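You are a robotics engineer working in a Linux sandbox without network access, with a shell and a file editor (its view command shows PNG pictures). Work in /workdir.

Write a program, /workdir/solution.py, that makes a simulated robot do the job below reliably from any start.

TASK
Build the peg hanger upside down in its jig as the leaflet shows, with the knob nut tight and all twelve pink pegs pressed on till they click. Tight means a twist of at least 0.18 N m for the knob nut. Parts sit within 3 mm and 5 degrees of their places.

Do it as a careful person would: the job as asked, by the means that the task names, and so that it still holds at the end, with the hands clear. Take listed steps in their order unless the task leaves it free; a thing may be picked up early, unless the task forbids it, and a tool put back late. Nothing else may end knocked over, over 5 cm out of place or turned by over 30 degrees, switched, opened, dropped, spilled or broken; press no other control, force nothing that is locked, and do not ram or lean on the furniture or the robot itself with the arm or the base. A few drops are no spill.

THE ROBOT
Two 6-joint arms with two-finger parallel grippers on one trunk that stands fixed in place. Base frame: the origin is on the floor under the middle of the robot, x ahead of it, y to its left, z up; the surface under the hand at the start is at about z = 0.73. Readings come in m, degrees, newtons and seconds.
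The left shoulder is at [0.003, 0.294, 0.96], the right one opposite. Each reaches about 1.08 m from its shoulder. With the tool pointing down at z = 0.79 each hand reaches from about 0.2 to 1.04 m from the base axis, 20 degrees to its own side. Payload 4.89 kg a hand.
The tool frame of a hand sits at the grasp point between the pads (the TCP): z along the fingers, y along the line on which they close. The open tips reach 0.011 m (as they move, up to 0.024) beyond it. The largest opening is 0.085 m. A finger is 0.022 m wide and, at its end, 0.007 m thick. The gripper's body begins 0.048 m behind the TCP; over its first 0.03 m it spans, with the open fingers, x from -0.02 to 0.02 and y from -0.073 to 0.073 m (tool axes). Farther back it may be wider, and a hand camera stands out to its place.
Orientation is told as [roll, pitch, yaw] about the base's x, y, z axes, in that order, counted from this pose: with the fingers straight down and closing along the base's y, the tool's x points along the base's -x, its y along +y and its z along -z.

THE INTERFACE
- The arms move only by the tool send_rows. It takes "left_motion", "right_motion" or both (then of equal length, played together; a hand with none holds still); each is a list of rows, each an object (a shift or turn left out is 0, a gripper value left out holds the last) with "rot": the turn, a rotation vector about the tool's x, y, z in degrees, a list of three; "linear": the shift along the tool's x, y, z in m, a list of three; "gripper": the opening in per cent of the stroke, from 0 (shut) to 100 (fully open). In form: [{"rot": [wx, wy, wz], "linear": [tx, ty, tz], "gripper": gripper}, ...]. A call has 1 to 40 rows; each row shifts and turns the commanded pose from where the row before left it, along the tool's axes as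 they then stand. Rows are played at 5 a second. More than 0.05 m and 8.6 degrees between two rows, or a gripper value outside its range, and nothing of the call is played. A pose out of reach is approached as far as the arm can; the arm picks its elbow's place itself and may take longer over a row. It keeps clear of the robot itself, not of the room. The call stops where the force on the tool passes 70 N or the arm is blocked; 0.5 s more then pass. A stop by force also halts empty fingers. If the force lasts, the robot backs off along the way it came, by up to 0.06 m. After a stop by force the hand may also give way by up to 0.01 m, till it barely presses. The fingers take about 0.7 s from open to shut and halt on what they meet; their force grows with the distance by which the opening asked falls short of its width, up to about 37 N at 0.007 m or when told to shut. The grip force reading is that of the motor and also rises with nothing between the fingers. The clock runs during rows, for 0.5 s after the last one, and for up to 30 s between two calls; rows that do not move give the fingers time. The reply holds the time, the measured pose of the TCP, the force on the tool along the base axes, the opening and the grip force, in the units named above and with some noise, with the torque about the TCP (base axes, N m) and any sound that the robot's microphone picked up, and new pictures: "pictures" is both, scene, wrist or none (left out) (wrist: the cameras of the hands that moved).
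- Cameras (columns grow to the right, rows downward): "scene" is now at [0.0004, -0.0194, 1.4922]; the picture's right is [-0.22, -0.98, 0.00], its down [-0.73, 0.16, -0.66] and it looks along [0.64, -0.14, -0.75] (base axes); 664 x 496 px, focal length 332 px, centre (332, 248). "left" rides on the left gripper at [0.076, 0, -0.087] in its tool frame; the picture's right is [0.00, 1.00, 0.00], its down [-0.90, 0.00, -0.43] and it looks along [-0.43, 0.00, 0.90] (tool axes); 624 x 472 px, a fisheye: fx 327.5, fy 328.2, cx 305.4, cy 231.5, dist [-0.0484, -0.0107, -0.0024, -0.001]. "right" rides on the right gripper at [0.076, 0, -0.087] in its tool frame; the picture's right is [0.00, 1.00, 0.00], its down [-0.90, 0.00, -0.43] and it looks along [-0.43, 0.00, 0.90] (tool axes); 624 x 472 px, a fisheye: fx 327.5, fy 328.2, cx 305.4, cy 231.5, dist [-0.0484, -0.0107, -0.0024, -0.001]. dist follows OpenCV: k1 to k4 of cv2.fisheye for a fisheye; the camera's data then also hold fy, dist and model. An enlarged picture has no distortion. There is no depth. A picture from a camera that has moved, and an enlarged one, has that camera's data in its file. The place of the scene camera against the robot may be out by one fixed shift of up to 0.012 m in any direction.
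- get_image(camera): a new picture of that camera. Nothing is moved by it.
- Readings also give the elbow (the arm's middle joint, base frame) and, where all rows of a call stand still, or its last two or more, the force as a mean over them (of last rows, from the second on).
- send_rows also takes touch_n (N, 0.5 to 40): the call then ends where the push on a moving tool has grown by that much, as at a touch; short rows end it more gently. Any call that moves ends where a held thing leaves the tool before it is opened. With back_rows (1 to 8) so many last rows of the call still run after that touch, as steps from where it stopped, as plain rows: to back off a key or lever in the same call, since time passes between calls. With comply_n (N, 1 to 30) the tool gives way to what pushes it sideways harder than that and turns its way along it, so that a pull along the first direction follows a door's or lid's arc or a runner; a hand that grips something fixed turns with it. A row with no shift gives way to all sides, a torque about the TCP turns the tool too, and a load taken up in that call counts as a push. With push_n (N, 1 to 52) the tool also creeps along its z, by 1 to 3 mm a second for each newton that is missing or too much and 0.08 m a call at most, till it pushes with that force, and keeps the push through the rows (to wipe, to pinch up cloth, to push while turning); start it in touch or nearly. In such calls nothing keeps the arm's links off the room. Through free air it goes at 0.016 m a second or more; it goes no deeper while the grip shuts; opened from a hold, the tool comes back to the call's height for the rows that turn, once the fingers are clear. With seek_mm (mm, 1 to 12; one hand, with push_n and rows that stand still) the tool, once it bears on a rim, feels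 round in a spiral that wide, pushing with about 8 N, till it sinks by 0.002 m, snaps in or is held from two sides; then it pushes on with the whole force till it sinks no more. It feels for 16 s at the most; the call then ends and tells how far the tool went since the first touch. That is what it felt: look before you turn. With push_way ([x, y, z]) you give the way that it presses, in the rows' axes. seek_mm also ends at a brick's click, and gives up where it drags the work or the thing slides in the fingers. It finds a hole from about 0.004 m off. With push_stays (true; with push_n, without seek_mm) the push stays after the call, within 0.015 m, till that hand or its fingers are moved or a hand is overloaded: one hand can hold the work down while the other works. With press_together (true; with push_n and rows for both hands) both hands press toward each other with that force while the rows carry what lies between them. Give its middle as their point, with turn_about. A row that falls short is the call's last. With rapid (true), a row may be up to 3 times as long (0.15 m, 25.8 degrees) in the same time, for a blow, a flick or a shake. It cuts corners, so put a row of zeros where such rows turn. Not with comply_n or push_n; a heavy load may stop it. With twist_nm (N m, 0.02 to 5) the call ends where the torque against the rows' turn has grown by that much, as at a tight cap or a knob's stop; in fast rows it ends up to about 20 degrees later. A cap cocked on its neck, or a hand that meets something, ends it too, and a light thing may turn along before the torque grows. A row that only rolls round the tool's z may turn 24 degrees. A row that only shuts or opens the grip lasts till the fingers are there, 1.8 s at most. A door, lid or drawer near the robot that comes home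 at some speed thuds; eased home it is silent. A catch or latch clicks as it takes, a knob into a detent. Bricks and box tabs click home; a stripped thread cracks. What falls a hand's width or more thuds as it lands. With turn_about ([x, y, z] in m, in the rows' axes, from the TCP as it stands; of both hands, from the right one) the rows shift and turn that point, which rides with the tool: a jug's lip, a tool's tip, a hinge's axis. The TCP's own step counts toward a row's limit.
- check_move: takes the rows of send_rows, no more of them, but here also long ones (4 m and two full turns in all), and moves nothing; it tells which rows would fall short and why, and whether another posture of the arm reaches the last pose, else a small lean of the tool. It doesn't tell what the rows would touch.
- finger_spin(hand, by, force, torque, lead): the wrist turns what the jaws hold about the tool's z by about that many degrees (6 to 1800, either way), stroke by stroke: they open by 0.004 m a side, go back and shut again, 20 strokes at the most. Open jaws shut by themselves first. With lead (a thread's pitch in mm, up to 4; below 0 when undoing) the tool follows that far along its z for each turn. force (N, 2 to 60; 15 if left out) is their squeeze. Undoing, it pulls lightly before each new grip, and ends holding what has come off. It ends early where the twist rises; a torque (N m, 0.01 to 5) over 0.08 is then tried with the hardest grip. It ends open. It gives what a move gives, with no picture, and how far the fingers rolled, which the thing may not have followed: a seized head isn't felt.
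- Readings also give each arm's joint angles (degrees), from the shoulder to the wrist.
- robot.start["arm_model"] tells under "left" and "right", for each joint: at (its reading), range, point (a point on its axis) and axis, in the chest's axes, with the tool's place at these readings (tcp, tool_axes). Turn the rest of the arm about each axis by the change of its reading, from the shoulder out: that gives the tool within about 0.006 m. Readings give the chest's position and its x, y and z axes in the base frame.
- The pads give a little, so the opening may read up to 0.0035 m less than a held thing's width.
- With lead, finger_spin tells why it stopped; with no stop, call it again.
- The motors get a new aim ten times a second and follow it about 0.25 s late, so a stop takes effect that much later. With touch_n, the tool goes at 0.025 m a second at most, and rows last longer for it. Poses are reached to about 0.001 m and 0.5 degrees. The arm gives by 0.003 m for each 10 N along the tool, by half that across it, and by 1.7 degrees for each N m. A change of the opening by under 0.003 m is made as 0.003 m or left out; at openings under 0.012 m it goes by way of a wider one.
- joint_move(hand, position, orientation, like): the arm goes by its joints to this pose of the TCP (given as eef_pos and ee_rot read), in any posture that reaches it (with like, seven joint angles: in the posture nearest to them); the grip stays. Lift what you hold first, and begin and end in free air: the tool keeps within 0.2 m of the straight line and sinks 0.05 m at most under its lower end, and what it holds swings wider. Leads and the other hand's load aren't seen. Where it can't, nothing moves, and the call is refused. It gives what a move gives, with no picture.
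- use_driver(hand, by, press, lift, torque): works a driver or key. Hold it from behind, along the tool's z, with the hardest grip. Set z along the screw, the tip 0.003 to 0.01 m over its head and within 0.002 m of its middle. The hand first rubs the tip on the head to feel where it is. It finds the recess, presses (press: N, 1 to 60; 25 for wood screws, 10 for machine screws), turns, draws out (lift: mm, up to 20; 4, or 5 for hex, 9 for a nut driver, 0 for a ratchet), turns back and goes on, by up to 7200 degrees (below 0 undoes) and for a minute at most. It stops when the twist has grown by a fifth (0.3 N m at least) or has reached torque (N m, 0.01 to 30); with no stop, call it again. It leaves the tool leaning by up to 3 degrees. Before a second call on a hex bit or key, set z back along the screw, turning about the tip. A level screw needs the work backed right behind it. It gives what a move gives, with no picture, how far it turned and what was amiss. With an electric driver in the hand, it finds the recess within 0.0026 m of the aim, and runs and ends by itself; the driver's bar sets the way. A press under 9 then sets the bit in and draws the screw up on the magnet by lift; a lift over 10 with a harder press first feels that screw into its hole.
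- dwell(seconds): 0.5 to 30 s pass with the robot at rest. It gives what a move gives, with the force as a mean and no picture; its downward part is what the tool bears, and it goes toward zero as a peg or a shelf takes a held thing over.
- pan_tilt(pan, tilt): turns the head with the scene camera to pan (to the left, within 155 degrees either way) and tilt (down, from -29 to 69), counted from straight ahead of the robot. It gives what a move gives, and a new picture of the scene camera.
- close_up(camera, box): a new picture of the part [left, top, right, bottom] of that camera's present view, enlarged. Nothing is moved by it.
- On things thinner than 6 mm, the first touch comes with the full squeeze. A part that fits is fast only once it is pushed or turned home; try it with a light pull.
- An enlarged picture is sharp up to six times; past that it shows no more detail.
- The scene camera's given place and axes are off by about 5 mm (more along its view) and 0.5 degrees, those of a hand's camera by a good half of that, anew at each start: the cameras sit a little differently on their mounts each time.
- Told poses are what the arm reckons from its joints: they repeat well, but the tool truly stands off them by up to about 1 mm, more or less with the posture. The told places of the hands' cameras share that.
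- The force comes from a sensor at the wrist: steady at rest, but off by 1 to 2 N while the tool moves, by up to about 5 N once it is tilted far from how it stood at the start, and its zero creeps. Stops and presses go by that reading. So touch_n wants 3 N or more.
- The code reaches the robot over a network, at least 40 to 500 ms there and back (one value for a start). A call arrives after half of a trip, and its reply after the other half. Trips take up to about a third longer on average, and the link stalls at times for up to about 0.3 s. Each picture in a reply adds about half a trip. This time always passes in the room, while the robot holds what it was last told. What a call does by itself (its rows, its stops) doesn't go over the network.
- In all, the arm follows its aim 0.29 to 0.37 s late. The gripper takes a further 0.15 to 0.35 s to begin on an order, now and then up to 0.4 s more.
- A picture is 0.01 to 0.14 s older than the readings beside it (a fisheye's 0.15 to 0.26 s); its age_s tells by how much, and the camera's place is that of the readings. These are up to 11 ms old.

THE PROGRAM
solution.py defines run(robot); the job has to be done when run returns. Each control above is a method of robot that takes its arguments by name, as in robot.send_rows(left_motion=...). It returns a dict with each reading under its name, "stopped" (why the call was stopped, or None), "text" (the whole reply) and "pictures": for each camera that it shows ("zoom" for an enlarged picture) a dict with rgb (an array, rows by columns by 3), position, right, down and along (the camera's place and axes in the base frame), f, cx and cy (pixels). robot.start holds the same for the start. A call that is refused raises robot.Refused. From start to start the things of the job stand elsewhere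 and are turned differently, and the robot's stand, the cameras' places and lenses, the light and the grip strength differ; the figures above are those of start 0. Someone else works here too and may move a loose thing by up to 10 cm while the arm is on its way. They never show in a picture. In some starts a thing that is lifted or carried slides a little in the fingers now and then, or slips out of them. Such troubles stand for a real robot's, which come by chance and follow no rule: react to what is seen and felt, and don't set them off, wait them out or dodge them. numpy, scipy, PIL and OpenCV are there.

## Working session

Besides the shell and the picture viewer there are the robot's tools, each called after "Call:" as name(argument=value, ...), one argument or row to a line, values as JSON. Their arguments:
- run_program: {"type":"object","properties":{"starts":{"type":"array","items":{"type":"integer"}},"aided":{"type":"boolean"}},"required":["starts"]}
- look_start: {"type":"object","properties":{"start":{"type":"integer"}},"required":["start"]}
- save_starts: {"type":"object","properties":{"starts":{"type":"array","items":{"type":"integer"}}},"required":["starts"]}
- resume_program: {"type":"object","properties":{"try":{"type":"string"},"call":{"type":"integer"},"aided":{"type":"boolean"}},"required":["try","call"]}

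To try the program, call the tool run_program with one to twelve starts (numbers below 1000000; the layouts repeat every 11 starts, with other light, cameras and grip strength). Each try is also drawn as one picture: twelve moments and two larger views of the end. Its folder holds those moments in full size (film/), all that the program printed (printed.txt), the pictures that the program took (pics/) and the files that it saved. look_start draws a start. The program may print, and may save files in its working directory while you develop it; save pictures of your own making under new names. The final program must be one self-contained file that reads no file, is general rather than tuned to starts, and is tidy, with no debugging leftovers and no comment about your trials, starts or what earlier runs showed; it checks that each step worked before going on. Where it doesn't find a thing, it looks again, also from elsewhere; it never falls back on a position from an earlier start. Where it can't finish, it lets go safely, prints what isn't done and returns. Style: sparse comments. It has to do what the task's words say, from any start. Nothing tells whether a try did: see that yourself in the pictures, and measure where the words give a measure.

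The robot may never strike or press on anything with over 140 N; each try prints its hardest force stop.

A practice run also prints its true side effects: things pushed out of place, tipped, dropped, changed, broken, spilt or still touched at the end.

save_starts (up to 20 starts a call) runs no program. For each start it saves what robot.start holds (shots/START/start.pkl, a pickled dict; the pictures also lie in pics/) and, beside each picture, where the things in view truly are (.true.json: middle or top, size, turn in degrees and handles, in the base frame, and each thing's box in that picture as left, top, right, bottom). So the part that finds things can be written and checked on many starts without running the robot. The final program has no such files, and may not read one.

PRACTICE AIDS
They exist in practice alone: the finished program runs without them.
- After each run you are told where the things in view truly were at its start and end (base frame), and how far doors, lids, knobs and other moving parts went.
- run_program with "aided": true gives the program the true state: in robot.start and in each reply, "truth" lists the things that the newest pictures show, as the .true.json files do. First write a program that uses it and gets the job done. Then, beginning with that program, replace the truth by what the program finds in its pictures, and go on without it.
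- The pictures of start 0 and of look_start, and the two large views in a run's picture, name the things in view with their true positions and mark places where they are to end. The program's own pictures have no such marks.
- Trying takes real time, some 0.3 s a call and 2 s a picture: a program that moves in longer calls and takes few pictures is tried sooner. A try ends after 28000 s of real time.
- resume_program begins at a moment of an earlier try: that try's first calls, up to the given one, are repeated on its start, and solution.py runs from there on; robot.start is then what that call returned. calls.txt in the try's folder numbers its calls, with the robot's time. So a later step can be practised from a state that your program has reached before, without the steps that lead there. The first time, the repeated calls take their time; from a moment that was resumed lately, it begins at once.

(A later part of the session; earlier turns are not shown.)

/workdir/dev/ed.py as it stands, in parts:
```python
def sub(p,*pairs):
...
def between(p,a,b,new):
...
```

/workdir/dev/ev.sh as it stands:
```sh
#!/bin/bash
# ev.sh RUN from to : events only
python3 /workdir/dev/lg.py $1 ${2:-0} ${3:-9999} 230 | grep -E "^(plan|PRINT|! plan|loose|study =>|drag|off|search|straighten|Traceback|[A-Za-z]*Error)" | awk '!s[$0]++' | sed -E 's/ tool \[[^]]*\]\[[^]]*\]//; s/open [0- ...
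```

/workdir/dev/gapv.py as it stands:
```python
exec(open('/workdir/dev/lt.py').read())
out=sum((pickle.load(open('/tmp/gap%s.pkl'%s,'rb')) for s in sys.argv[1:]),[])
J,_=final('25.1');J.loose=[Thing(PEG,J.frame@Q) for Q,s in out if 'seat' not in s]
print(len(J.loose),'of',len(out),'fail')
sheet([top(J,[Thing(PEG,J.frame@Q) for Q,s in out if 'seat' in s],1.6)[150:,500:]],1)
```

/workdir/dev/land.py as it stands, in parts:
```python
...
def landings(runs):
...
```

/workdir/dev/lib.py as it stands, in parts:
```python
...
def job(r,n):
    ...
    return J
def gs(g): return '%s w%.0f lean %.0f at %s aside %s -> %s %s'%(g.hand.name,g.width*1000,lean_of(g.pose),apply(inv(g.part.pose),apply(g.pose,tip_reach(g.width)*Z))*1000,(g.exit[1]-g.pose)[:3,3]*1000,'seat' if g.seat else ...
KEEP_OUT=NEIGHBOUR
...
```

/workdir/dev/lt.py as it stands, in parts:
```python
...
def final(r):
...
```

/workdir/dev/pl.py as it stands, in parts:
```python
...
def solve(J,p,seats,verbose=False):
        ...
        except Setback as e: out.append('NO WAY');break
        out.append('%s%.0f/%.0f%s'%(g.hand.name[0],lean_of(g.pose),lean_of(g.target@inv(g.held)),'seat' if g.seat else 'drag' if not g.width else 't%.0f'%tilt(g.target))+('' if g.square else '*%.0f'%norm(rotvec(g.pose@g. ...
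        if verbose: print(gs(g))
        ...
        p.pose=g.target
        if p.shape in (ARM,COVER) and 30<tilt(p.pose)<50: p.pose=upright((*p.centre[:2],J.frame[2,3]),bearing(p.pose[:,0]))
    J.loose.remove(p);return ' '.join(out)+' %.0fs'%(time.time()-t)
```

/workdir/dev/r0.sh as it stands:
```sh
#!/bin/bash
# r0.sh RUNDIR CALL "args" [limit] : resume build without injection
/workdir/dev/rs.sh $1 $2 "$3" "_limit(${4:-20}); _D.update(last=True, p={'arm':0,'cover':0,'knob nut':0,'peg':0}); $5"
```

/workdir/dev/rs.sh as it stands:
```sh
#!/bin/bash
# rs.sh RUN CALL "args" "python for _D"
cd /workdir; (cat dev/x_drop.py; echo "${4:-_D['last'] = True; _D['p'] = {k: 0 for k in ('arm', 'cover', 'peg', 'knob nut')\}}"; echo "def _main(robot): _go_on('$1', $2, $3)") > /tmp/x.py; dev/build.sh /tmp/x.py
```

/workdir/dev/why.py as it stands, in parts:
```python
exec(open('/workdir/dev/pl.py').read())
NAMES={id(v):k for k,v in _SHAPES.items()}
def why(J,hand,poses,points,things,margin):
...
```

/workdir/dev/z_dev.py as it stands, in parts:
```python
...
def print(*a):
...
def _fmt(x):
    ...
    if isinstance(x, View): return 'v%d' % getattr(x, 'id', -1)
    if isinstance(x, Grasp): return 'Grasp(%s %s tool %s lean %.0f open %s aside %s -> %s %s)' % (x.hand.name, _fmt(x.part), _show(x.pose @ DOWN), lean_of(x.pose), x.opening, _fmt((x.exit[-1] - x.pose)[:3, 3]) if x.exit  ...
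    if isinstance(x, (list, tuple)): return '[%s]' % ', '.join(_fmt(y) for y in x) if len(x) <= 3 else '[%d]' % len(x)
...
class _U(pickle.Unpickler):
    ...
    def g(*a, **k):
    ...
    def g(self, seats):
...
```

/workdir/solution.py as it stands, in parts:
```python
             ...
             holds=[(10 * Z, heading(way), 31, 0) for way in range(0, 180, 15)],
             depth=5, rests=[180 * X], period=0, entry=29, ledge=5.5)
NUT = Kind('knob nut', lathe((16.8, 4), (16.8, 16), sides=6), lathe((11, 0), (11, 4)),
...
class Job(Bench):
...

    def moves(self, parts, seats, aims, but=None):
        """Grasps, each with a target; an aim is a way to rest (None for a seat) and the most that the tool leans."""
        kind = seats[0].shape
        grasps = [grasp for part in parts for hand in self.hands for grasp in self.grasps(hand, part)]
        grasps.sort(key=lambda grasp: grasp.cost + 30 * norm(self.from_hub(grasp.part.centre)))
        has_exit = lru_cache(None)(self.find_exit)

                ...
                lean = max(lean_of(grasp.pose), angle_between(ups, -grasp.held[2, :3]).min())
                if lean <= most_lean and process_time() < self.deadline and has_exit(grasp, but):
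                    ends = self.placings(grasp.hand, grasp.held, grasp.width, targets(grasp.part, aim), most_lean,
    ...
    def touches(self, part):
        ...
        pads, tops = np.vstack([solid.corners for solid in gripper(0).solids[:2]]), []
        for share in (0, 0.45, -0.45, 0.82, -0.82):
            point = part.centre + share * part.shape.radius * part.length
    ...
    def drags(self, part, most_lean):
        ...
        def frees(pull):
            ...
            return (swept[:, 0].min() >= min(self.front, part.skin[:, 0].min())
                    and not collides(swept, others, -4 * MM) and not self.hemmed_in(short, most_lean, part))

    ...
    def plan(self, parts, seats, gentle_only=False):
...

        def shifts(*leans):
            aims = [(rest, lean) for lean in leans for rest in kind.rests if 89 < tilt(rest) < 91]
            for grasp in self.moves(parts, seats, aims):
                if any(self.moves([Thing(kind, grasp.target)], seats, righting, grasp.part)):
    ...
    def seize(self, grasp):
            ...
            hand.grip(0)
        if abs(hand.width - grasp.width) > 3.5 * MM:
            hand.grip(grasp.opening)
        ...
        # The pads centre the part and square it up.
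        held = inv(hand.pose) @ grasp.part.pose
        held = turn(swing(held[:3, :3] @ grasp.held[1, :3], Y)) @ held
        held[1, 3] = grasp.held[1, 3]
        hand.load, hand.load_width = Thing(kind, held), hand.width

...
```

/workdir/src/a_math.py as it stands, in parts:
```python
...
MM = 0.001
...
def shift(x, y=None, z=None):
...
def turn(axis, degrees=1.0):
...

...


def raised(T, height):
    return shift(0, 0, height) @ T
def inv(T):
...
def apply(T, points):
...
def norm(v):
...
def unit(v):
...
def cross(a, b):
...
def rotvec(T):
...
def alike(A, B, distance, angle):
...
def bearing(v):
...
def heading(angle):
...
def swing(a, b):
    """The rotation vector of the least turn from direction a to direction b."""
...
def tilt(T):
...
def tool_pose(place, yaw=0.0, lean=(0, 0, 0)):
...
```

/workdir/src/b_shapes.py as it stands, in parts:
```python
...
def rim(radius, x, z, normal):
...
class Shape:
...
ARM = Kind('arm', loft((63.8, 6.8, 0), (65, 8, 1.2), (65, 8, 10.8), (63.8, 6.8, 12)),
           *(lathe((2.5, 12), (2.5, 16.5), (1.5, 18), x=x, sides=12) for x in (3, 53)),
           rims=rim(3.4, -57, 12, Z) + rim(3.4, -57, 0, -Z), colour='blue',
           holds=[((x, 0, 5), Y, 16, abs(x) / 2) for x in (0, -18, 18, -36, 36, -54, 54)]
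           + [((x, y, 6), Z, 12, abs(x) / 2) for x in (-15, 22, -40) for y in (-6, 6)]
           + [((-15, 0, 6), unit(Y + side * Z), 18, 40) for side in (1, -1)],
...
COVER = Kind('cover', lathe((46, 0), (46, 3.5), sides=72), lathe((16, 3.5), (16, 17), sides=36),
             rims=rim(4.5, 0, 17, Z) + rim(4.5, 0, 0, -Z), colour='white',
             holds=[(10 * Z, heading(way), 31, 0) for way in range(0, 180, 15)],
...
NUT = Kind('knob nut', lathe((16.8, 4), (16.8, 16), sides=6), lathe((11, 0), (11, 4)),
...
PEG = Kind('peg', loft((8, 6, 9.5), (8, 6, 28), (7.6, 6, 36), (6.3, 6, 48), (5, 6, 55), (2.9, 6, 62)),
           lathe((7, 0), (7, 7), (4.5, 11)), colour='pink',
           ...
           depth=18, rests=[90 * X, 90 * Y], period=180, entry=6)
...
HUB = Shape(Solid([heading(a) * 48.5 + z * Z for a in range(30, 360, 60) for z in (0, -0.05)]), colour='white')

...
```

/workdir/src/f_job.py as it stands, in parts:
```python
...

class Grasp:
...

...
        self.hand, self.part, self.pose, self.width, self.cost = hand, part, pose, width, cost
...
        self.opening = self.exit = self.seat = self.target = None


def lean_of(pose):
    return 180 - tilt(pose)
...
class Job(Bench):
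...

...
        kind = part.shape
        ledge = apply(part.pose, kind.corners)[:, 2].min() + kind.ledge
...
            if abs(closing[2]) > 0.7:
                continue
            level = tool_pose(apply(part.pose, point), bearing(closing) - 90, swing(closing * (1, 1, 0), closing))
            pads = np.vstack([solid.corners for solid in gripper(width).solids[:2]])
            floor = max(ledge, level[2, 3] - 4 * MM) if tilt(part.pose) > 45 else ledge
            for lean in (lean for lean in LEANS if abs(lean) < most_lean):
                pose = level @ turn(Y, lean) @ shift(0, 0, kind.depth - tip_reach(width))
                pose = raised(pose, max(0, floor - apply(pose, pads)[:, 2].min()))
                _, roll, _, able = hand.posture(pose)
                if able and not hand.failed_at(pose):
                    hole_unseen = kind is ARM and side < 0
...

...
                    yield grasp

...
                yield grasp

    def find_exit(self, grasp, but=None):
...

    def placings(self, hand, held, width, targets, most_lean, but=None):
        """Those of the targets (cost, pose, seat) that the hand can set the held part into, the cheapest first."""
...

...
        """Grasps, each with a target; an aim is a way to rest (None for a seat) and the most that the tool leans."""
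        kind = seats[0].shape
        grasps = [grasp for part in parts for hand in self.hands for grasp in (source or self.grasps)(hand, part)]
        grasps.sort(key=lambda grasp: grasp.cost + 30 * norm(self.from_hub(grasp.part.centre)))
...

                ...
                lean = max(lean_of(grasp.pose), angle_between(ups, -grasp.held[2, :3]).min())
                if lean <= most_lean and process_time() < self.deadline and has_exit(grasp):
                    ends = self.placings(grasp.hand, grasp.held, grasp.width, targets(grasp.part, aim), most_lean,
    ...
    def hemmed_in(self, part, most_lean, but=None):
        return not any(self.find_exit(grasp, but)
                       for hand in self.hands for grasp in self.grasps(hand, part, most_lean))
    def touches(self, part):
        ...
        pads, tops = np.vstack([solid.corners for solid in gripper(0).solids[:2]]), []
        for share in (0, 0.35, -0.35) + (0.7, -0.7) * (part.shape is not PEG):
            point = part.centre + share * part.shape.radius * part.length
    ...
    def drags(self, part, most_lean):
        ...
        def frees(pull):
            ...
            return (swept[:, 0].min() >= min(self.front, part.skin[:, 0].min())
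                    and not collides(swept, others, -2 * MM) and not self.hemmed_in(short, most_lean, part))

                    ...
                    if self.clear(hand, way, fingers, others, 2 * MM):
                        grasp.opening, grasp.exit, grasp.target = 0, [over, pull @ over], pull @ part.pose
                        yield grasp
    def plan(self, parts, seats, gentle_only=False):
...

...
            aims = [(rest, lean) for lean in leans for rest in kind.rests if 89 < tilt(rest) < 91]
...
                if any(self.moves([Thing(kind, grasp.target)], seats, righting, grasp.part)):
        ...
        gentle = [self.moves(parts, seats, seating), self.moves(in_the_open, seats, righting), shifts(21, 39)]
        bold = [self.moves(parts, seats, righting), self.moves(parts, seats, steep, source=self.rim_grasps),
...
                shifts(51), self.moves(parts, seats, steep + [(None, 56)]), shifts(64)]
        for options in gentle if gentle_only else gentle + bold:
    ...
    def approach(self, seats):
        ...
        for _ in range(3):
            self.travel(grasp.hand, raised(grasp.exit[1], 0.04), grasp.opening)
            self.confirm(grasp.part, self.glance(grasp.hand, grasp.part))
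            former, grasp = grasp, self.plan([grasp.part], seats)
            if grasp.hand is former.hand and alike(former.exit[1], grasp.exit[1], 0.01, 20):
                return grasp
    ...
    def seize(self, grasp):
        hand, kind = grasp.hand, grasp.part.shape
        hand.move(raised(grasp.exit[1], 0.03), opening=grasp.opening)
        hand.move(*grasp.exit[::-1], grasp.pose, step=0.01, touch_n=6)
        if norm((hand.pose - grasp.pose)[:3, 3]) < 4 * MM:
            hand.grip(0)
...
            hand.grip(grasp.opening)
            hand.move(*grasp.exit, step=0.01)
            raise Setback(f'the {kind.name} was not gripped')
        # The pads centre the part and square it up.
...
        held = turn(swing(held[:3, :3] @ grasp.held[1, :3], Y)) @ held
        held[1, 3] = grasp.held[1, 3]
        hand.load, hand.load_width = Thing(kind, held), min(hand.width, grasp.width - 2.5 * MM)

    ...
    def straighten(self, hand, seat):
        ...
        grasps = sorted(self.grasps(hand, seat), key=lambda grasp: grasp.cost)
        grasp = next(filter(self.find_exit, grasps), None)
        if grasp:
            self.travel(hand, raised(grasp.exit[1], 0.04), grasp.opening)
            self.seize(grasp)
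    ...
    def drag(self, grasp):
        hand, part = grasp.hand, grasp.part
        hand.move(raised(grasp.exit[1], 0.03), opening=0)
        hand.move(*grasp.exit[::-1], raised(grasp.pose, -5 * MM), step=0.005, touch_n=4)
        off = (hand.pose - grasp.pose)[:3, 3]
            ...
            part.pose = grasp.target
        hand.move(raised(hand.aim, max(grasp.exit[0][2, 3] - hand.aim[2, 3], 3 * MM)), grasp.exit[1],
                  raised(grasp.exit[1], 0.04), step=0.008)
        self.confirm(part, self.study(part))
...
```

```bash
cd /workdir; cat > /tmp/e.py <<'E'
exec(open('/workdir/dev/ed.py').read())
sub('src/a_math.py',('''def raised(T, height):''','''def pivoted(place, axis, degrees):
    return shift(place) @ turn(axis, degrees) @ shift(-place)


def raised(T, height):'''))
sub('src/b_shapes.py',('''HUB = Shape(''','''PEG_PINCHES = [(z * MM * Z, way, width * MM, abs(z - 31))
               for z in range(3, 64, 6) for way, width in ((X, 15), (Y, 12))]
HUB = Shape('''),('depth=5, rests=[180 * X], period=0, entry=29, ledge=5.5)','depth=5, rests=[180 * X], topples=[38 * X], period=0, entry=29, ledge=5.5)'))
between('src/f_job.py','class Grasp:','def lean_of','''class Grasp:
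    """A way to take a part. The skew is how the closing pads move it."""

    def __init__(self, hand, part, pose, width, cost, skew=np.eye(4)):
        self.hand, self.part, self.pose, self.width, self.cost = hand, part, pose, width, cost
        self.held, self.square = inv(pose) @ skew @ part.pose, np.allclose(skew, np.eye(4))
        self.opening = self.exit = self.seat = self.target = None


''')
between('src/f_job.py','    def grasps(self','    def placings','''    def grasps(self, hand, part, most_lean=90, holds=None, skews=(0,)):
        kind = part.shape
        ledge = apply(part.pose, kind.corners)[:, 2].min() + kind.ledge
        for (point, way, width, cost), side, angle in product(holds or kind.holds, (1, -1), skews):
            skew = pivoted(apply(part.pose, point), Z, angle)
            closing = (skew @ part.pose)[:3, :3] @ way * side
            if abs(closing[2]) > 0.7:
                continue
            level = tool_pose(apply(part.pose, point), bearing(closing) - 90, swing(closing * (1, 1, 0), closing))
            pads = np.vstack([solid.corners for solid in gripper(width).solids[:2]])
            floor = max(ledge, level[2, 3] - 4 * MM) if tilt(part.pose) > 45 else ledge
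            for lean in (lean for lean in LEANS if abs(lean) < most_lean):
                pose = level @ turn(Y, lean) @ shift(0, 0, kind.depth - tip_reach(width))
                pose = raised(pose, max(0, floor - apply(pose, pads)[:, 2].min()))
                _, roll, _, able = hand.posture(pose)
                if able and not hand.failed_at(pose):
                    hole_unseen = kind is ARM and side < 0
                    yield Grasp(hand, part, pose, width, cost + lean_of(pose) + abs(angle) + 8 * hole_unseen
                                + 0.01 * abs(roll) + 40 * (hand is not self.hands_for(part.centre)[0]), skew)

    def pinches(self, hand, part):
        """Grasps anywhere along a lying peg, and at a slant to it."""
        if part.shape is PEG and tilt(part.pose) > 45:
            for grasp in self.grasps(hand, part, 55, PEG_PINCHES, range(-60, 61, 15)):
                if 6 * MM < apply(inv(grasp.held), tip_reach(grasp.width) * Z)[2] < 54 * MM:
                    yield grasp

    def rim_grasps(self, hand, part):
        """Grasps of an upturned cover with one finger under its rim."""
        fingers = gripper(17 * MM).skin
        for way, side in product(range(0, 360, 30), (90, -90)) if part.shape is COVER and tilt(part.pose) > 170 else ():
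            outward = unit(part.pose[:3, :3] @ heading(way) * (1, 1, 0))
            edge, hinge = apply(part.pose, 0.037 * heading(way) + 2 * MM * Z), cross(Z, outward)
            pose = tool_pose(edge, bearing(outward) + side, 54 * hinge) @ shift(0, 0, 2 * MM - tip_reach(0))
            grasp = Grasp(hand, part, pose, 3.5 * MM, norm(edge - hand.base), pivoted(edge, hinge, -36))
            grasp.opening, grasp.exit = 17 * MM, [shift(0.025 * outward + rise * Z) @ pose for rise in (0, 0.07)]
            way_out = [raised(step, 4 * MM) for step in hand.route([pose, *grasp.exit], 0.012)]
            if not hand.failed_at(pose) and self.clear(hand, way_out, fingers, self.things(part), 3 * MM):
                yield grasp

    def find_exit(self, grasp, but=None):
        """Finds an opening and a clear way in and out for the grasp: up or backward, then perhaps to one side."""
        hand, part, others = grasp.hand, grasp.part, self.things(but or grasp.part)
        back, load = -grasp.pose[:3, 2], apply(grasp.held, part.shape.skin)
        asides = [distance * unit(way * (1, 1, 0)) for distance in (0.025, 0.06, 0.1)
                  for way in (self.from_hub(part.centre), back)]
        for opening in grasp.width + MM * np.array((18, 8) if grasp.square else (18, 30, 45, 60)):
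            fingers, start = gripper(opening).skin, [raised(grasp.pose, 3 * MM)]
            swept = np.vstack([fingers, gripper(grasp.width).skin])
            if not (self.clear(hand, start, swept, others, 3 * MM) and self.clear(hand, start, fingers, [part], 3 * MM)):
                continue
            untouched = [thing for thing in others if not collides(part.skin, [thing], 0)]
            for aside, rise in product([0 * Z] + asides, (0.022 * Z, 0.009 * Z, 0.018 * back)):
                corners = [grasp.pose, shift(rise) @ grasp.pose, shift(rise + aside) @ grasp.pose]
                way = hand.route([*corners, raised(corners[-1], 0.12)], 0.012)
                if (self.clear(hand, way, swept, others, 3 * MM) and self.clear(hand, way, fingers, [part], MM)
                        and self.clear(hand, way, load, untouched, 0)):
                    grasp.opening, grasp.exit = opening, corners[1:]
                    return True
        return False

''')
sub('src/f_job.py',('def moves(self, parts, seats, aims, but=None):','def moves(self, parts, seats, aims, but=None, source=None):'),
('for hand in self.hands for grasp in self.grasps(hand, part)]','for hand in self.hands for grasp in (source or self.grasps)(hand, part)]'),
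('has_exit = lru_cache(None)(self.find_exit)','has_exit = lru_cache(None)(lambda grasp: bool(grasp.exit) or self.find_exit(grasp, but))'),
('has_exit(grasp, but)','has_exit(grasp)'),
('(0, 0.45, -0.45, 0.82, -0.82)','(0, 0.35, -0.35) + (0.7, -0.7) * (part.shape is not PEG)'),('others, -4 * MM)','others, -2 * MM)'),
('def shifts(*leans):','def shifts(*leans, source=None):'),('for grasp in self.moves(parts, seats, aims):','for grasp in self.moves(parts, seats, aims, source=source):'),
('''*(self.drags(part, lean) for lean in (16, 39) for part in parts),
                shifts(51), self''','''self.moves(parts, seats, steep, source=self.rim_grasps),
                shifts(39, 55, source=self.pinches), *(self.drags(part, lean) for lean in (16, 39) for part in parts),
                shifts(51), self'''),
('''        if abs(hand.width - grasp.width) > 3.5 * MM:''','''        if not -3.5 * MM < hand.width - grasp.width < (3.5 if grasp.square else 9) * MM:'''),
('held = inv(hand.pose) @ grasp.part.pose','held = inv(hand.pose) @ grasp.pose @ grasp.held'),
('Thing(kind, held), hand.width','Thing(kind, held), min(hand.width, grasp.width - 2.5 * MM)'))
sub('dev/pl.py',("'t%.0f'%tilt(g.target)))","'t%.0f'%tilt(g.target))+('' if g.square else '*%.0f'%norm(rotvec(g.pose@g.held@inv(p.pose)))))"),('if p.shape is ARM and','if p.shape in (ARM,COVER) and'))
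E
python3 /tmp/e.py; time python3 dev/lt.py 0 6 7 9 21 22 26 27
cat > /tmp/a.py <<'E'
exec(open('/workdir/dev/why.py').read())
for r in ('25.3','25.5'):
    J=job(r,9999);p=J.stock(COVER)[0];J.loose.remove(p);print(solve(J,p,J.seats[6:7],True))
E
python3 /tmp/a.py
```

```text
0 020.9 189 [  50. -151.    7.] dir -6 r39/39drag r10/5t90 l46/44t0 l0/0seat 19s
6 025.1 252 [ -16. -152.    9.] dir 110 r33/33drag r11/9t90 r46/44t0 l0/0seat 20s
7 025.1 570 [   7. -310.   17.] dir 9 r10/12t90 r46/44t0 r10/10seat 1s
9 025.2 316 [  83. -121.    8.] dir -105 NO WAY 17s
21 025.6 371 [  33. -152.    8.] dir -111 r33/33drag r20/20t90 r46/44t0 r10/10seat 25s
22 025.6 413 [ 100. -165.    9.] dir 7 r10/9t90 r46/44t0 l0/0seat 1s
26 025.7 395 [  -2. -146.    8.] dir -28 NO WAY 24s
27 025.7 442 [  28. -134.    8.] dir -57 NO WAY 28s
NO WAY 24s
right w4 lean 54 at [ 17.63 -30.54   3.26] aside [-8.7  23.44 70.  ] -> spot [ 387.69 -354.93  764.38] [-38.   0. 180.]
right w31 lean 0 at [0.  0.  5.5] aside [ 0.  0. 22.] -> seat [ 520.55 -140.2   822.06] [  0.     0.   -60.04]
r54/58t38*36 r0/0seat 1s
real	2m14.229s
user	2m12.535s
sys	0m0.256s
```

```bash
cd /workdir; cat > /tmp/a.py <<'E'
exec(open('/workdir/dev/lt.py').read())
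res=pickle.load(open('/workdir/dev/landings.pkl','rb'))
for k in (6,27):
  J,seats=final('25.1' if k%2 else '25.2');p=Thing(PEG,J.frame@res[k][3]);J.loose=[p];others=J.things(p)
  for up,m in((3,3),(1,2),(.5,1.5)):
    c=Counter();ok=[]
    for g in J.pinches(J.right,p):
        for o in (8,18,30,45,60):
            f=gripper(g.width+o*MM).skin
            if not collides(apply(g.pose,f),[p],m*MM):break
        else: c['part']+=1;continue
        w=why(J,g.hand,[raised(g.pose,up*MM)],np.vstack([f,gripper(g.width).skin]),others,m*MM);c[w]+=1
        if w=='ok':ok.append((g,o))
    print(k,m,dict(c))
    for g,o in ok[:6]:print('  ',round(lean_of(g.pose)),round(bearing(-g.pose[:,2])),o,apply(inv(g.held),tip_reach(g.width)*Z)*1000,J.find_exit(g))
J=job('25.3',9999);p=J.stock(COVER)[0];print(J.from_hub(p.centre),[(round(bearing(-g.pose[:,2])),g.hand.name) for h in J.hands for g in J.rim_grasps(h,p)],len(J.spot_targets(COVER,COVER.topples[0],p.centre,p)))
for h in J.hands:
  o=[]
  for way in range(0,360,15):
    e=p.centre+0.037*heading(way)+0.007*Z;o.append('%d:'%way+'/'.join(sorted({why(J,h,[tool_pose(e+.004*Z,way+s,54*heading(way+90))@shift(0,0,-.022)],gripper(.017).skin,J.things(p),3*MM) for s in(90,-90)})))
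  print(*o)
E
python3 /tmp/a.py
```

```text
6 3 {'DISC': 1753, 'rack': 101, 'TOP': 20, 'limb-WALL': 85, 'part': 28, 'ok': 24}
   30 -92 30 [-0.99  1.25 18.02] False
   20 -73 18 [ 0.3   1.25 15.15] False
   30 -77 18 [-0.99  1.25 18.02] False
   20 -73 18 [ 0.3   1.25 15.15] False
   30 -77 18 [-0.99  1.25 18.02] False
   30 -92 30 [-0.99  1.25 24.02] False
6 2 {'DISC': 1715, 'rack': 103, 'TOP': 41, 'limb-WALL': 102, 'part': 10, 'ok': 40}
   30 -92 30 [-0.99  1.25 18.02] False
   20 -73 18 [ 0.3   1.25 15.15] False
   30 -77 18 [-0.99  1.25 18.02] False
   20 -73 18 [ 0.3   1.25 15.15] False
   30 -77 18 [-0.99  1.25 18.02] False
   20 -88 30 [ 0.3   1.25 21.15] False
6 1.5 {'DISC': 1709, 'rack': 98, 'TOP': 42, 'limb-WALL': 111, 'part': 1, 'ok': 50}
   20 -88 30 [ 0.3   1.25 15.15] False
   30 -92 30 [-0.99  1.25 18.02] False
   20 -73 18 [ 0.3   1.25 15.15] False
   30 -77 18 [-0.99  1.25 18.02] False
   30 -62 8 [-0.99  1.25 18.02] False
   30 -92 30 [-0.99  1.25 18.02] False
27 3 {'part': 87, 'DISC': 1810, 'LEGS': 19, 'limb-WALL': 41, 'TOP': 4, 'ok': 16, 'rack': 9}
   40 -40 18 [-4.65  4.52 40.2 ] False
   40 -40 18 [-4.65  4.52 40.2 ] False
   37 -52 18 [-4.71  3.96 47.18] False
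   37 -37 18 [-4.71  3.96 47.18] False
   40 -40 18 [-4.65  4.52 46.2 ] False
   37 -52 18 [-4.71  3.96 47.18] False
27 2 {'part': 60, 'DISC': 1808, 'LEGS': 29, 'limb-WALL': 54, 'TOP': 14, 'ok': 21}
   40 -40 18 [-4.65  4.52 40.2 ] False
   40 -40 18 [-4.65  4.52 40.2 ] False
   33 -49 8 [-4.75  3.38 48.21] False
   37 -52 8 [-4.71  3.96 47.18] False
   33 -34 18 [-4.75  3.38 48.21] False
   37 -37 18 [-4.71  3.96 47.18] False
27 1.5 {'part': 46, 'DISC': 1804, 'LEGS': 33, 'TOP': 16, 'limb-WALL': 58, 'ok': 29}
   37 -52 18 [-4.71  3.96 41.18] False
   37 -37 18 [-4.71  3.96 41.18] False
   40 -40 18 [-4.65  4.52 40.2 ] False
   37 -52 18 [-4.71  3.96 41.18] False
   37 -37 18 [-4.71  3.96 41.18] False
   40 -40 18 [-4.65  4.52 40.2 ] False
[-0.16 -0.24 -0.  ] [] 1224
0:DISC/PEG 15:DISC 30:DISC 45:DISC 60:DISC 75:DISC 90:DISC 105:DISC/limb-DISC 120:DISC/limb-DISC 135:parked 150:parked 165:parked 180:parked 195:parked/unable 210:unable 225:unable 240:unable 255:WALL 270:WALL 285:WALL 300:unable 315:PEG 330:PEG 345:STUD
0:DISC/PEG 15:DISC 30:DISC 45:DISC 60:DISC 75:DISC 90:DISC 105:DISC/ok 120:DISC/ok 135:unable 150:unable 165:unable 180:unable 195:unable 210:unable 225:unable 240:unable 255:WALL 270:WALL 285:WALL 300:limb-WALL 315:PEG 330:PEG 345:STUD
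```

```bash
cd /workdir; cat > /tmp/e.py <<'E'
exec(open('/workdir/dev/ed.py').read())
between('src/f_job.py','    def rim_grasps(self','    def placings','''    def rim_grasps(self, hand, part):
        """Grasps of an upturned cover with one finger slid under its rim."""
        fingers = gripper(17 * MM).skin
        for way, side in product(range(0, 360, 15), (90, -90)):
            edge, hinge = apply(part.pose, part.local(part.pose[:3, 3] + 0.037 * heading(way)) * (1, 1, 0)), heading(way + 90)
            pose = tool_pose(edge - 2 * MM * Z, way + side, 54 * hinge) @ shift(0, 0, 2 * MM - tip_reach(0))
            grasp = Grasp(hand, part, pose, 3.5 * MM, 40 * (hand is not self.hands_for(edge)[0]),
                          pivoted(edge, hinge, -36))
            grasp.opening, grasp.exit = 17 * MM, [raised(pose, 0.07)]
            grasp.entry = [shift(0.025 * heading(way) + rise * Z) @ pose for rise in (0.03, 0)]
            way_in = hand.route([*grasp.exit, raised(grasp.entry[0], 0.06), *grasp.entry, pose, *grasp.exit], 0.012)
            if not hand.failed_at(pose) and self.clear(hand, [raised(step, 4 * MM) for step in way_in], fingers,
                                                       self.things(part), 3 * MM):
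                yield grasp

    def way_out(self, hand, pose, *checks):
        """Two corners of the shortest way to where the hand can rise; a check is points, things and a margin."""
        def free(start, end):
            poses = hand.path(start, end, 0.012)
            return (not any(collides(apply(step, points), *rest) for step in poses for points, *rest in checks)
                    and all(self.reaches(hand, step) for step in poses))

        starts = [shift(rise) @ pose for rise in (0.022 * Z, 0.009 * Z, -0.018 * pose[:3, 2], 0.003 * Z)]
        for start in starts:
            if free(pose, start) and free(start, raised(start, 0.12)):
                return [start, start]
        steps = [shift(0.011 * heading(bearing(self.from_hub(pose[:3, 3])) + angle))
                 for angle in sorted(range(-150, 181, 30), key=abs)]
        lanes = [(start, start, step) for start in starts if free(pose, start) for step in steps]
        for _ in range(15):
            lanes = [(start, step @ end, step) for start, end, step in lanes if free(end, step @ end)]
            for start, end, step in lanes:
                if all(free(foot, raised(foot, 0.12)) for foot in (shift(-step[:3, 3] / 2) @ end, end)):
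                    return [start, end]

    def find_access(self, grasp, but=None):
        """Finds an opening for the grasp, a way in, and a way out with the part."""
        hand, part, others = grasp.hand, grasp.part, self.things(but or grasp.part)
        shut, start = gripper(grasp.width).skin, raised(grasp.pose, 3 * MM)
        if grasp.exit or not self.clear(hand, [start], shut, others, 3 * MM):
            return bool(grasp.exit)
        for grasp.opening in grasp.width + MM * np.array((18, 8) if grasp.square else (18, 30, 45, 60)):
            fingers = gripper(grasp.opening).skin
            if not collides(apply(start, fingers), [part, *others], 3 * MM):
                way = self.way_out(hand, grasp.pose, (fingers, others, 3 * MM), (fingers, [part], MM))
                if way:
                    untouched = [thing for thing in others if not collides(part.skin, [thing], 0)]
                    grasp.entry = way[::-1]
                    grasp.exit = self.way_out(hand, grasp.pose, (apply(grasp.held, part.shape.skin), untouched, 0),
                                              (shut, others, 3 * MM))
                    break
        return bool(grasp.exit)

''')
sub('src/f_job.py',
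('self.opening = self.exit = self.seat','self.opening = self.entry = self.exit = self.seat'),
('''        kind = part.shape
        ledge =''','''        kind = part.shape
        if kind is COVER and tilt(part.pose) > 170:
            yield from self.rim_grasps(hand, part)
            return
        ledge ='''),
('lru_cache(None)(lambda grasp: bool(grasp.exit) or self.find_exit(grasp, but))','lru_cache(None)(self.find_access)'),
('has_exit = ','accessible = '),('has_exit(grasp)','accessible(grasp, but)'),
('any(self.find_exit(grasp, but)','any(self.find_access(grasp, but)'),
('''grasp.opening, grasp.exit, grasp.target = 0, [over, pull @ over], pull @ part.pose''','''grasp.opening, grasp.entry, grasp.target = 0, [pull @ over, over], pull @ part.pose'''),
('''self.moves(parts, seats, steep, source=self.rim_grasps),
                shifts(39, 55, source=self.pinches), *(''','''shifts(39, 55, source=self.pinches),
                *('''),
('''            self.travel(grasp.hand, raised(grasp.exit[1], 0.04), grasp.opening)
            self.confirm''','''            self.travel(grasp.hand, raised(grasp.entry[0], 0.04), grasp.opening)
            self.confirm'''),
('alike(former.exit[1], grasp.exit[1], 0.01, 20)','alike(former.entry[0], grasp.entry[0], 0.01, 20)'),
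('''        self.travel(grasp.hand, raised(grasp.exit[1], 0.04), grasp.opening)
''','''        self.travel(grasp.hand, raised(grasp.entry[0], 0.04), grasp.opening)
'''),
('''        hand.move(raised(grasp.exit[1], 0.03), opening=grasp.opening)
        hand.move(*grasp.exit[::-1], grasp.pose''','''        hand.move(raised(grasp.entry[0], 0.03), opening=grasp.opening)
        hand.move(*grasp.entry, grasp.pose'''),
('''            hand.move(*grasp.exit, step=0.01)
            raise''','''            hand.move(*grasp.entry[::-1], step=0.01)
            raise'''),
('filter(self.find_exit, grasps)','filter(self.find_access, grasps)'),
('self.travel(hand, raised(grasp.exit[1], 0.04), grasp.opening)','self.travel(hand, raised(grasp.entry[0], 0.04), grasp.opening)'),
('''        hand, part = grasp.hand, grasp.part
        hand.move(raised(grasp.exit[1], 0.03), opening=0)
        hand.move(*grasp.exit[::-1], raised''','''        hand, part, (end, over) = grasp.hand, grasp.part, grasp.entry
        hand.move(raised(end, 0.03), opening=0)
        hand.move(end, over, raised'''),
('''max(grasp.exit[0][2, 3] - hand.aim[2, 3], 3 * MM)), grasp.exit[1],
                  raised(grasp.exit[1], 0.04), step=0.008)''','''max(over[2, 3] - hand.aim[2, 3], 3 * MM)), end, raised(end, 0.04), step=0.008)'''))
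E
python3 /tmp/e.py; grep -n "find_exit\|\.exit" dev/*.py | cut -c1-120; sed -i 's/ find_exit / find_access way_out pinches rim_grasps /; s/_fmt((x.exit\[-1\] - x.pose)\[:3, 3\]) if x.exit else None/_fmt(((x.exit or x.entry[::-1])[-1] - x.pose)[:3, 3]) if x.entry else None/' dev/z_dev.py; sed -i 's/(g.exit\[1\]-g.pose)/((g.exit or g.entry[::-1])[-1]-g.pose)/' dev/lib.py
time python3 dev/lt.py 0 6 7 9 21 22 26 27
cat > /tmp/a.py <<'E'
exec(open('/workdir/dev/why.py').read())
for r in ('25.3','25.5'):
    J=job(r,9999);p=J.stock(COVER)[0];J.loose.remove(p);print(solve(J,p,J.seats[6:7],True))
E
python3 /tmp/a.py
```

```text
dev/lib.py:48:def gs(g): return '%s w%.0f lean %.0f at %s aside %s -> %s %s'%(g.hand.name,g.width*1000,lean_of(g.pose),a
dev/same.py:10:            g=J.plan(J.stock(seats[0].shape),seats);h=g.hand;w1=J.find_way(h,raised(g.exit[1],0.04),g.ope
dev/same.py:11:            h.aim=g.exit[1];h.load=Thing(g.part.shape,g.held);w2=J.find_way(h,raised(g.target@inv(g.held)
dev/z_dev.py:20:    if isinstance(x, Grasp): return 'Grasp(%s %s tool %s lean %.0f open %s aside %s -> %s %s)' % (x.hand
dev/z_dev.py:88:_SKIP = 'confirm crowded note_failure parking things lay_out screens from_hub hands_for reaches clear le
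0 020.9 189 [  50. -151.    7.] dir -6 r30/29t90*60 r46/44t0 r10/10seat 2s
6 025.1 252 [ -16. -152.    9.] dir 110 r20/19t90*15 l46/44t0 l0/0seat 2s
7 025.1 570 [   7. -310.   17.] dir 9 r10/12t90 r46/44t0 r10/10seat 1s
9 025.2 316 [  83. -121.    8.] dir -105 NO WAY 10s
21 025.6 371 [  33. -152.    8.] dir -111 r20/20t90*15 r46/44t0 r10/10seat 2s
22 025.6 413 [ 100. -165.    9.] dir 7 r10/9t90 r46/44t0 l0/0seat 1s
26 025.7 395 [  -2. -146.    8.] dir -28 r30/30t90*60 r46/44t0 r20/20seat 2s
27 025.7 442 [  28. -134.    8.] dir -57 r33/34t90 r46/44t0 r10/10seat 1s
right w4 lean 54 at [-6.95 34.56  3.25] aside [ 0.  0. 70.] -> spot [411.05 110.92 764.28] [ 38.   0. -90.]
left w31 lean 0 at [0.  0.  5.5] aside [ 0.  0. 22.] -> seat [ 520.15 -139.93  821.96] [   0.      0.   -119.96]
r54/53t38*36 l0/0seat 2s
right w4 lean 54 at [ 12.27 -33.07   3.26] aside [ 0.  0. 70.] -> spot [ 387.69 -354.93  764.38] [-38.   0. 180.]
right w31 lean 0 at [0.  0.  5.5] aside [ 0.  0. 22.] -> seat [ 520.55 -140.2   822.06] [  0.     0.   -60.04]
r54/55t38*36 r0/0seat 2s
real	0m21.113s
user	0m20.812s
sys	0m0.064s
```

```bash
cd /workdir; sed -i 's/raised(g.exit\[1\],0.04)/raised(g.entry[0],0.04)/; s/g.exit\[1\]/g.exit[-1]/' dev/same.py; cat > /tmp/a.py <<'E'
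exec(open('/workdir/dev/lt.py').read())
res=pickle.load(open('/workdir/dev/landings.pkl','rb'))
for k in (9,):
  J,seats=final('25.1' if k%2 else '25.2');p=Thing(PEG,J.frame@res[k][3]);J.loose=[p];others=J.things(p)
  for up,m in((3,3),(1,2)):
    c=Counter();ok=[]
    for g in J.pinches(J.right,p):
        for o in (8,18,30,45,60):
            f=gripper(g.width+o*MM).skin
            if not collides(apply(g.pose,f),[p],m*MM):break
        else: c['part']+=1;continue
        w=why(J,g.hand,[raised(g.pose,up*MM)],np.vstack([f,gripper(g.width).skin]),others,m*MM);c[w]+=1
        if w=='ok':ok.append((g,o))
    print(k,m,dict(c))
    for g,o in ok[:6]:print('  ',round(lean_of(g.pose)),round(bearing(-g.pose[:,2])),o,apply(inv(g.held),tip_reach(g.width)*Z)*1000,J.find_access(g),bool(g.entry))
E
python3 /tmp/a.py; (python3 dev/gap.py 1 40 "(-80,150,-165,-110)" > /tmp/g1.txt &  python3 dev/gap.py 2 50 "(-200,200,-440,-185)" > /tmp/g2.txt; wait); grep -E "NO WAY|drag" /tmp/g1.txt /tmp/g2.txt -h; python3 dev/gapv.py 1 2;  python3 dev/same.py 24.31 19.4 | tail -5
```

```text
9 3 {'DISC': 1825, 'LEGS': 88, 'part': 61, 'ok': 26, 'limb-WALL': 38, 'TOP': 9, 'rack': 3}
   34 -73 30 [-0.31 -0.42 40.88] False True
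   30 -57 45 [ 0.11 -0.42 41.98] False True
   34 -58 45 [-0.31 -0.42 40.88] False True
   34 -73 30 [-0.31 -0.42 40.88] False True
   30 -57 45 [ 0.11 -0.42 41.98] False True
   34 -58 45 [-0.31 -0.42 40.88] False True
9 2 {'DISC': 1838, 'LEGS': 104, 'ok': 34, 'limb-WALL': 48, 'part': 12, 'TOP': 9, 'rack': 5}
   30 -72 30 [ 0.11 -0.42 41.98] False False
   34 -73 30 [-0.31 -0.42 40.88] False True
   20 -56 45 [ 1.23 -0.42 44.92] False False
   30 -57 45 [ 0.11 -0.42 41.98] False True
   34 -58 45 [-0.31 -0.42 40.88] False True
   38 -58 45 [-0.71 -0.41 39.83] False False
-16 -138 0 dir -14 NO WAY 27s
-43 -112 0 dir 42 NO WAY 84s
117 -118 0 dir 170 r15/15drag r30/30t90 l46/44t0 l0/0seat 4s
86 -119 0 dir 78 NO WAY 11s
-45 -138 0 dir 152 NO WAY 56s
7 -125 0 dir 155 NO WAY 22s
-1 -135 0 dir -1 NO WAY 17s
-21 -123 0 dir 46 NO WAY 58s
-8 -133 0 dir -10 NO WAY 22s
36 -122 0 dir 106 NO WAY 12s
9 of 90 fail
24.31 l0/0:89 l0/0:89 l0/0:86 l0/0:89 l0/0:86 l10/10:87 r1/0:90 r1/0:90 r0/0:89 r0/0:89 r0/0:92 r0/0:92 r0/0:91 r0/0:89 r0/0:89 r0/0:89 r0/0:89 r0/0:89 r0/0:95 r0/0:95 r10/10:95 r10/10:89 r10/10:89 r20/20:88 r20/20:88 9sTraceback (most recent call last):
  File "/workdir/dev/same.py", line 11, in <module>
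    h.aim=g.exit[-1];h.load=Thing(g.part.shape,g.held);w2=J.find_way(h,raised(g.target@inv(g.held),0.022))
          ~~~~~~^^^^
TypeError: 'NoneType' object is not subscriptable
```

```bash
cd /workdir; cat > /tmp/e.py <<'E'
exec(open('/workdir/dev/ed.py').read())
sub('src/f_job.py',('''                    untouched = [thing for thing in others if not collides(part.skin, [thing], 0)]
                    grasp.entry = way[::-1]
                    grasp.exit = self.way_out(hand, grasp.pose, (apply(grasp.held, part.shape.skin), untouched, 0),
                                              (shut, others, 3 * MM))
''','''                    apart = [thing for thing in others if not collides(part.skin, [thing], 2 * MM)]
                    grasp.entry, load = way[::-1], apply(grasp.held, part.shape.skin)
                    grasp.exit = self.way_out(hand, grasp.pose, (load, apart, 0), (shut, others, 3 * MM),
                                              (load, others, -4 * MM))
'''))
E
python3 /tmp/e.py; cat dev/same.py; python3 dev/lt.py 9; dev/ev.sh 19.4 | grep "^plan" | head -14 | cut -c1-130
```

```text
# do the plans and ways of good runs still exist?
exec(open('/workdir/dev/lib.py').read())
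for r in sys.argv[1:]:
    out=[];t=time.time()
    for f in sorted(glob.glob(rundir(r)+'/job*.pkl')):
        J=_U(open(f,'rb')).load();S=J.seats
        seats=next((e for g in(S[:6],S[6:7],S[7:8],S[8:14],S[14:]) for e in [[s for s in g if not s.filled]] if e),None)
        if not seats or not J.stock(seats[0].shape): continue
        try:
            g=J.plan(J.stock(seats[0].shape),seats);h=g.hand;w1=J.find_way(h,raised(g.entry[0],0.04),g.opening)
            h.aim=g.exit[-1];h.load=Thing(g.part.shape,g.held);w2=J.find_way(h,raised(g.target@inv(g.held),0.022))
            out.append('%s%.0f/%.0f:%s'%(h.name[0],lean_of(g.pose),lean_of(g.target@inv(g.held)),'%.0f'%(max(p[2,3] for p in w2)*100) if w1 and w2 else 'NOWAY'))
        except Setback: out.append('FAIL')
    print(r,' '.join(out),'%.0fs'%(time.time()-t))
9 025.2 316 [  83. -121.    8.] dir -105 NO WAY 11s
plan(left <arm [726.5 0.3 729.9][0. 0.4 1.5]> lean 0 aside [0. 0. 22.] -> seat [569.5 -274.7 809.7][0. 0. -90.]) (0.4s)
plan(left <arm [726.6 0.4 729.6][0. 0.3 1.3]> lean 0 aside [0. 0. 22.] -> seat [569.5 -274.7 809.7][0. 0. -90.]) 
plan(left <arm [639.8 64.1 730.5][-0.2 -0. -4.7]> lean 0 aside [0. 0. 22.] -> seat [495.8 -232.2 809.7][0. 0. -150.]) (0.3s)
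plan(left <arm [640.1 63.9 729.8][-0.2 0.2 -4.7]> lean 0 aside [0. 0. 22.] -> seat [643.1 -232.2 809.7][0. 0. -30.]) 
plan(left <arm [462.2 51.4 730.9][-0.1 0. 5.2]> lean 0 aside [0. 0. 22.] -> seat [643.1 -147.2 809.7][0. 0. 30.]) 
plan(left <arm [462.3 51.3 730.][-0.1 0.2 5.1]> lean 0 aside [0. 0. 22.] -> seat [643.1 -147.2 809.7][0. 0. 30.]) 
plan(left <arm [461.6 52.1 730.4][-0. 0. 4.9]> lean 0 aside [0. 0. 22.] -> seat [495.8 -232.2 809.7][0. 0. -150.]) 
plan(left <arm [462.1 51.9 729.7][-0. 0.2 4.9]> lean 0 aside [0. 0. 22.] -> seat [643.1 -147.2 809.7][0. 0. 30.]) 
plan(left <arm [523. 45.1 730.7][0.3 0.1 4.3]> lean 0 aside [0. 0. 22.] -> seat [495.8 -232.2 809.7][0. 0. -150.]) 
plan(left <arm [523.6 45.1 730.1][0.3 0.3 4.3]> lean 0 aside [0. 0. 22.] -> seat [495.8 -232.2 809.7][0. 0. -150.]) 
plan(left <arm [608.3 187.1 730.3][0.1 -0. 7.5]> lean 0 aside [0. 0. 22.] -> seat [495.8 -147.2 809.7][0. 0. 150.]) 
plan(left <arm [609. 187.4 729.8][0.1 0.1 7.4]> lean 0 aside [0. 0. 22.] -> seat [643.1 -147.2 809.7][0. 0. 30.]) 
plan(left <arm [451.4 184.6 730.8][0.2 -0.2 0.9]> lean 0 aside [0. 0. 22.] -> seat [569.4 -104.7 809.7][0. 0. 90.]) 
plan(left <arm [451.5 184.9 729.6][0.2 0.1 0.9]> lean 0 aside [0. 0. 22.] -> seat [569.4 -104.7 809.7][0. 0. 90.]) 
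```

```bash
cd /workdir; cat > /tmp/e.py <<'E'
exec(open('/workdir/dev/ed.py').read())
between('src/f_job.py','        steps = [shift(0.011','    def find_access','''        outward, righting = bearing(self.from_hub(pose[:3, 3])), unit(swing(Z, -pose[2, :3]))
        lanes = [(start, start, 0.011 * heading(outward + angle), turn(righting, rate)) for start in starts
                 if free(pose, start) for rate in (0, 2.5) for angle in sorted(range(-150, 181, 30), key=abs)]
        for _ in range(15):
            lanes = [(start, shift(way) @ end @ roll, way, roll) for start, end, way, roll in lanes
                     if free(end, shift(way) @ end @ roll)]
            for start, end, way, _ in lanes:
                if all(free(foot, raised(foot, 0.12)) for foot in (shift(-way / 2) @ end, end)):
                    return [start, end]

''')
sub('dev/same.py',('h.aim=g.exit[-1]','h.aim=(g.exit or g.entry)[-1]'))
E
python3 /tmp/e.py; python3 dev/lt.py 9;  (python3 dev/gap.py 1 40 "(-80,150,-165,-110)" > /tmp/g1.txt &  python3 dev/lt.py > /tmp/g2.txt; wait); grep -E "NO WAY|drag" /tmp/g1.txt /tmp/g2.txt -h
```

```text
9 025.2 316 [  83. -121.    8.] dir -105 r30/26t90*60 l46/44t0 l0/0seat 4s
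-16 -138 0 dir -14 NO WAY 39s
117 -118 0 dir 170 r15/15drag r30/30t90 l46/44t0 l0/0seat 4s
86 -119 0 dir 78 NO WAY 12s
7 -125 0 dir 155 NO WAY 27s
-1 -135 0 dir -1 NO WAY 19s
-8 -133 0 dir -10 NO WAY 24s
```

```bash
cd /workdir; dev/r0.sh 025_start6 862 "False, 4" 13
```

```text
(no output)
```

Call:
resume_program(
  try="025_start6",
  call=862,
  aided=true,
)

```text
start 6: the program ran to its end; ended at 3353 s after 350 calls; force stops 1, the hardest at 99 N; side effects: none; picture: runs/028_start6/film.png
truly, at the start (base frame, m): hanger arm middle [0.385, -0.01, 0.739], turned -4.0 degrees; hanger arm middle [0.379, 0.076, 0.739], turned 15.0 degrees; hanger arm middle [0.426, 0.226, 0.739], turned 10.0 degrees; hanger arm middle [0.686, 0.026, 0.739], turned -7.0 degrees; hanger arm middle [0.551, 0.096, 0.739], turned -10.0 degrees; hanger arm middle [0.685, 0.15, 0.739], turned -7.0 degrees; hub cover middle [0.37, -0.344, 0.738], turned -88.0 degrees; knob nut middle [0.377, -0.457, 0.738], turned -114.0 degrees; hanger peg middle [0.5, -0.343, 0.771], turned -90.0 degrees; hanger peg middle [0.5, -0.389, 0.771], turned -90.0 degrees; hanger peg middle [0.5, -0.435, 0.771], turned -90.0 degrees; hanger peg middle [0.5, -0.481, 0.771], turned -90.0 degrees; hanger peg middle [0.57, -0.343, 0.771], turned -90.0 degrees; hanger peg middle [0.57, -0.389, 0.771], turned -90.0 degrees; hanger peg middle [0.57, -0.435, 0.771], turned -90.0 degrees; hanger peg middle [0.57, -0.481, 0.771], turned -90.0 degrees
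truly, at the end (base frame, m): hanger arm middle [0.447, -0.097, 0.819], turned 151.0 degrees; hanger arm middle [0.594, -0.098, 0.819], turned 30.0 degrees; hanger arm middle [0.521, -0.055, 0.819], turned 90.0 degrees; hanger arm middle [0.52, -0.225, 0.819], turned -90.0 degrees; hanger arm middle [0.595, -0.183, 0.819], turned -29.0 degrees; hanger arm middle [0.447, -0.182, 0.819], turned -150.0 degrees; hub cover middle [0.521, -0.14, 0.83], turned -51.0 degrees; knob nut middle [0.52, -0.14, 0.847], turned -88.0 degrees; hanger peg middle [0.521, -0.052, 0.853], turned -90.0 degrees; hanger peg middle [0.641, -0.209, 0.853], turned 151.0 degrees; hanger peg middle [0.597, -0.184, 0.853], turned -29.0 degrees; hanger peg middle [0.521, -0.278, 0.853], turned -90.0 degrees; hanger peg middle [0.597, -0.096, 0.853], turned -150.0 degrees; hanger peg middle [0.445, -0.184, 0.853], turned -150.0 degrees; hanger peg middle [0.402, -0.209, 0.853], turned 30.0 degrees; hanger peg middle [0.64, -0.071, 0.853], turned -150.0 degrees
[905 2537s] Trying again: the peg slipped out of the fingers.
[1024 2832s] Trying again: the peg is not where it was.
[1143 3183s] Trying again: the peg is not where it was.
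[1212 3353s] end, cpu 258
```

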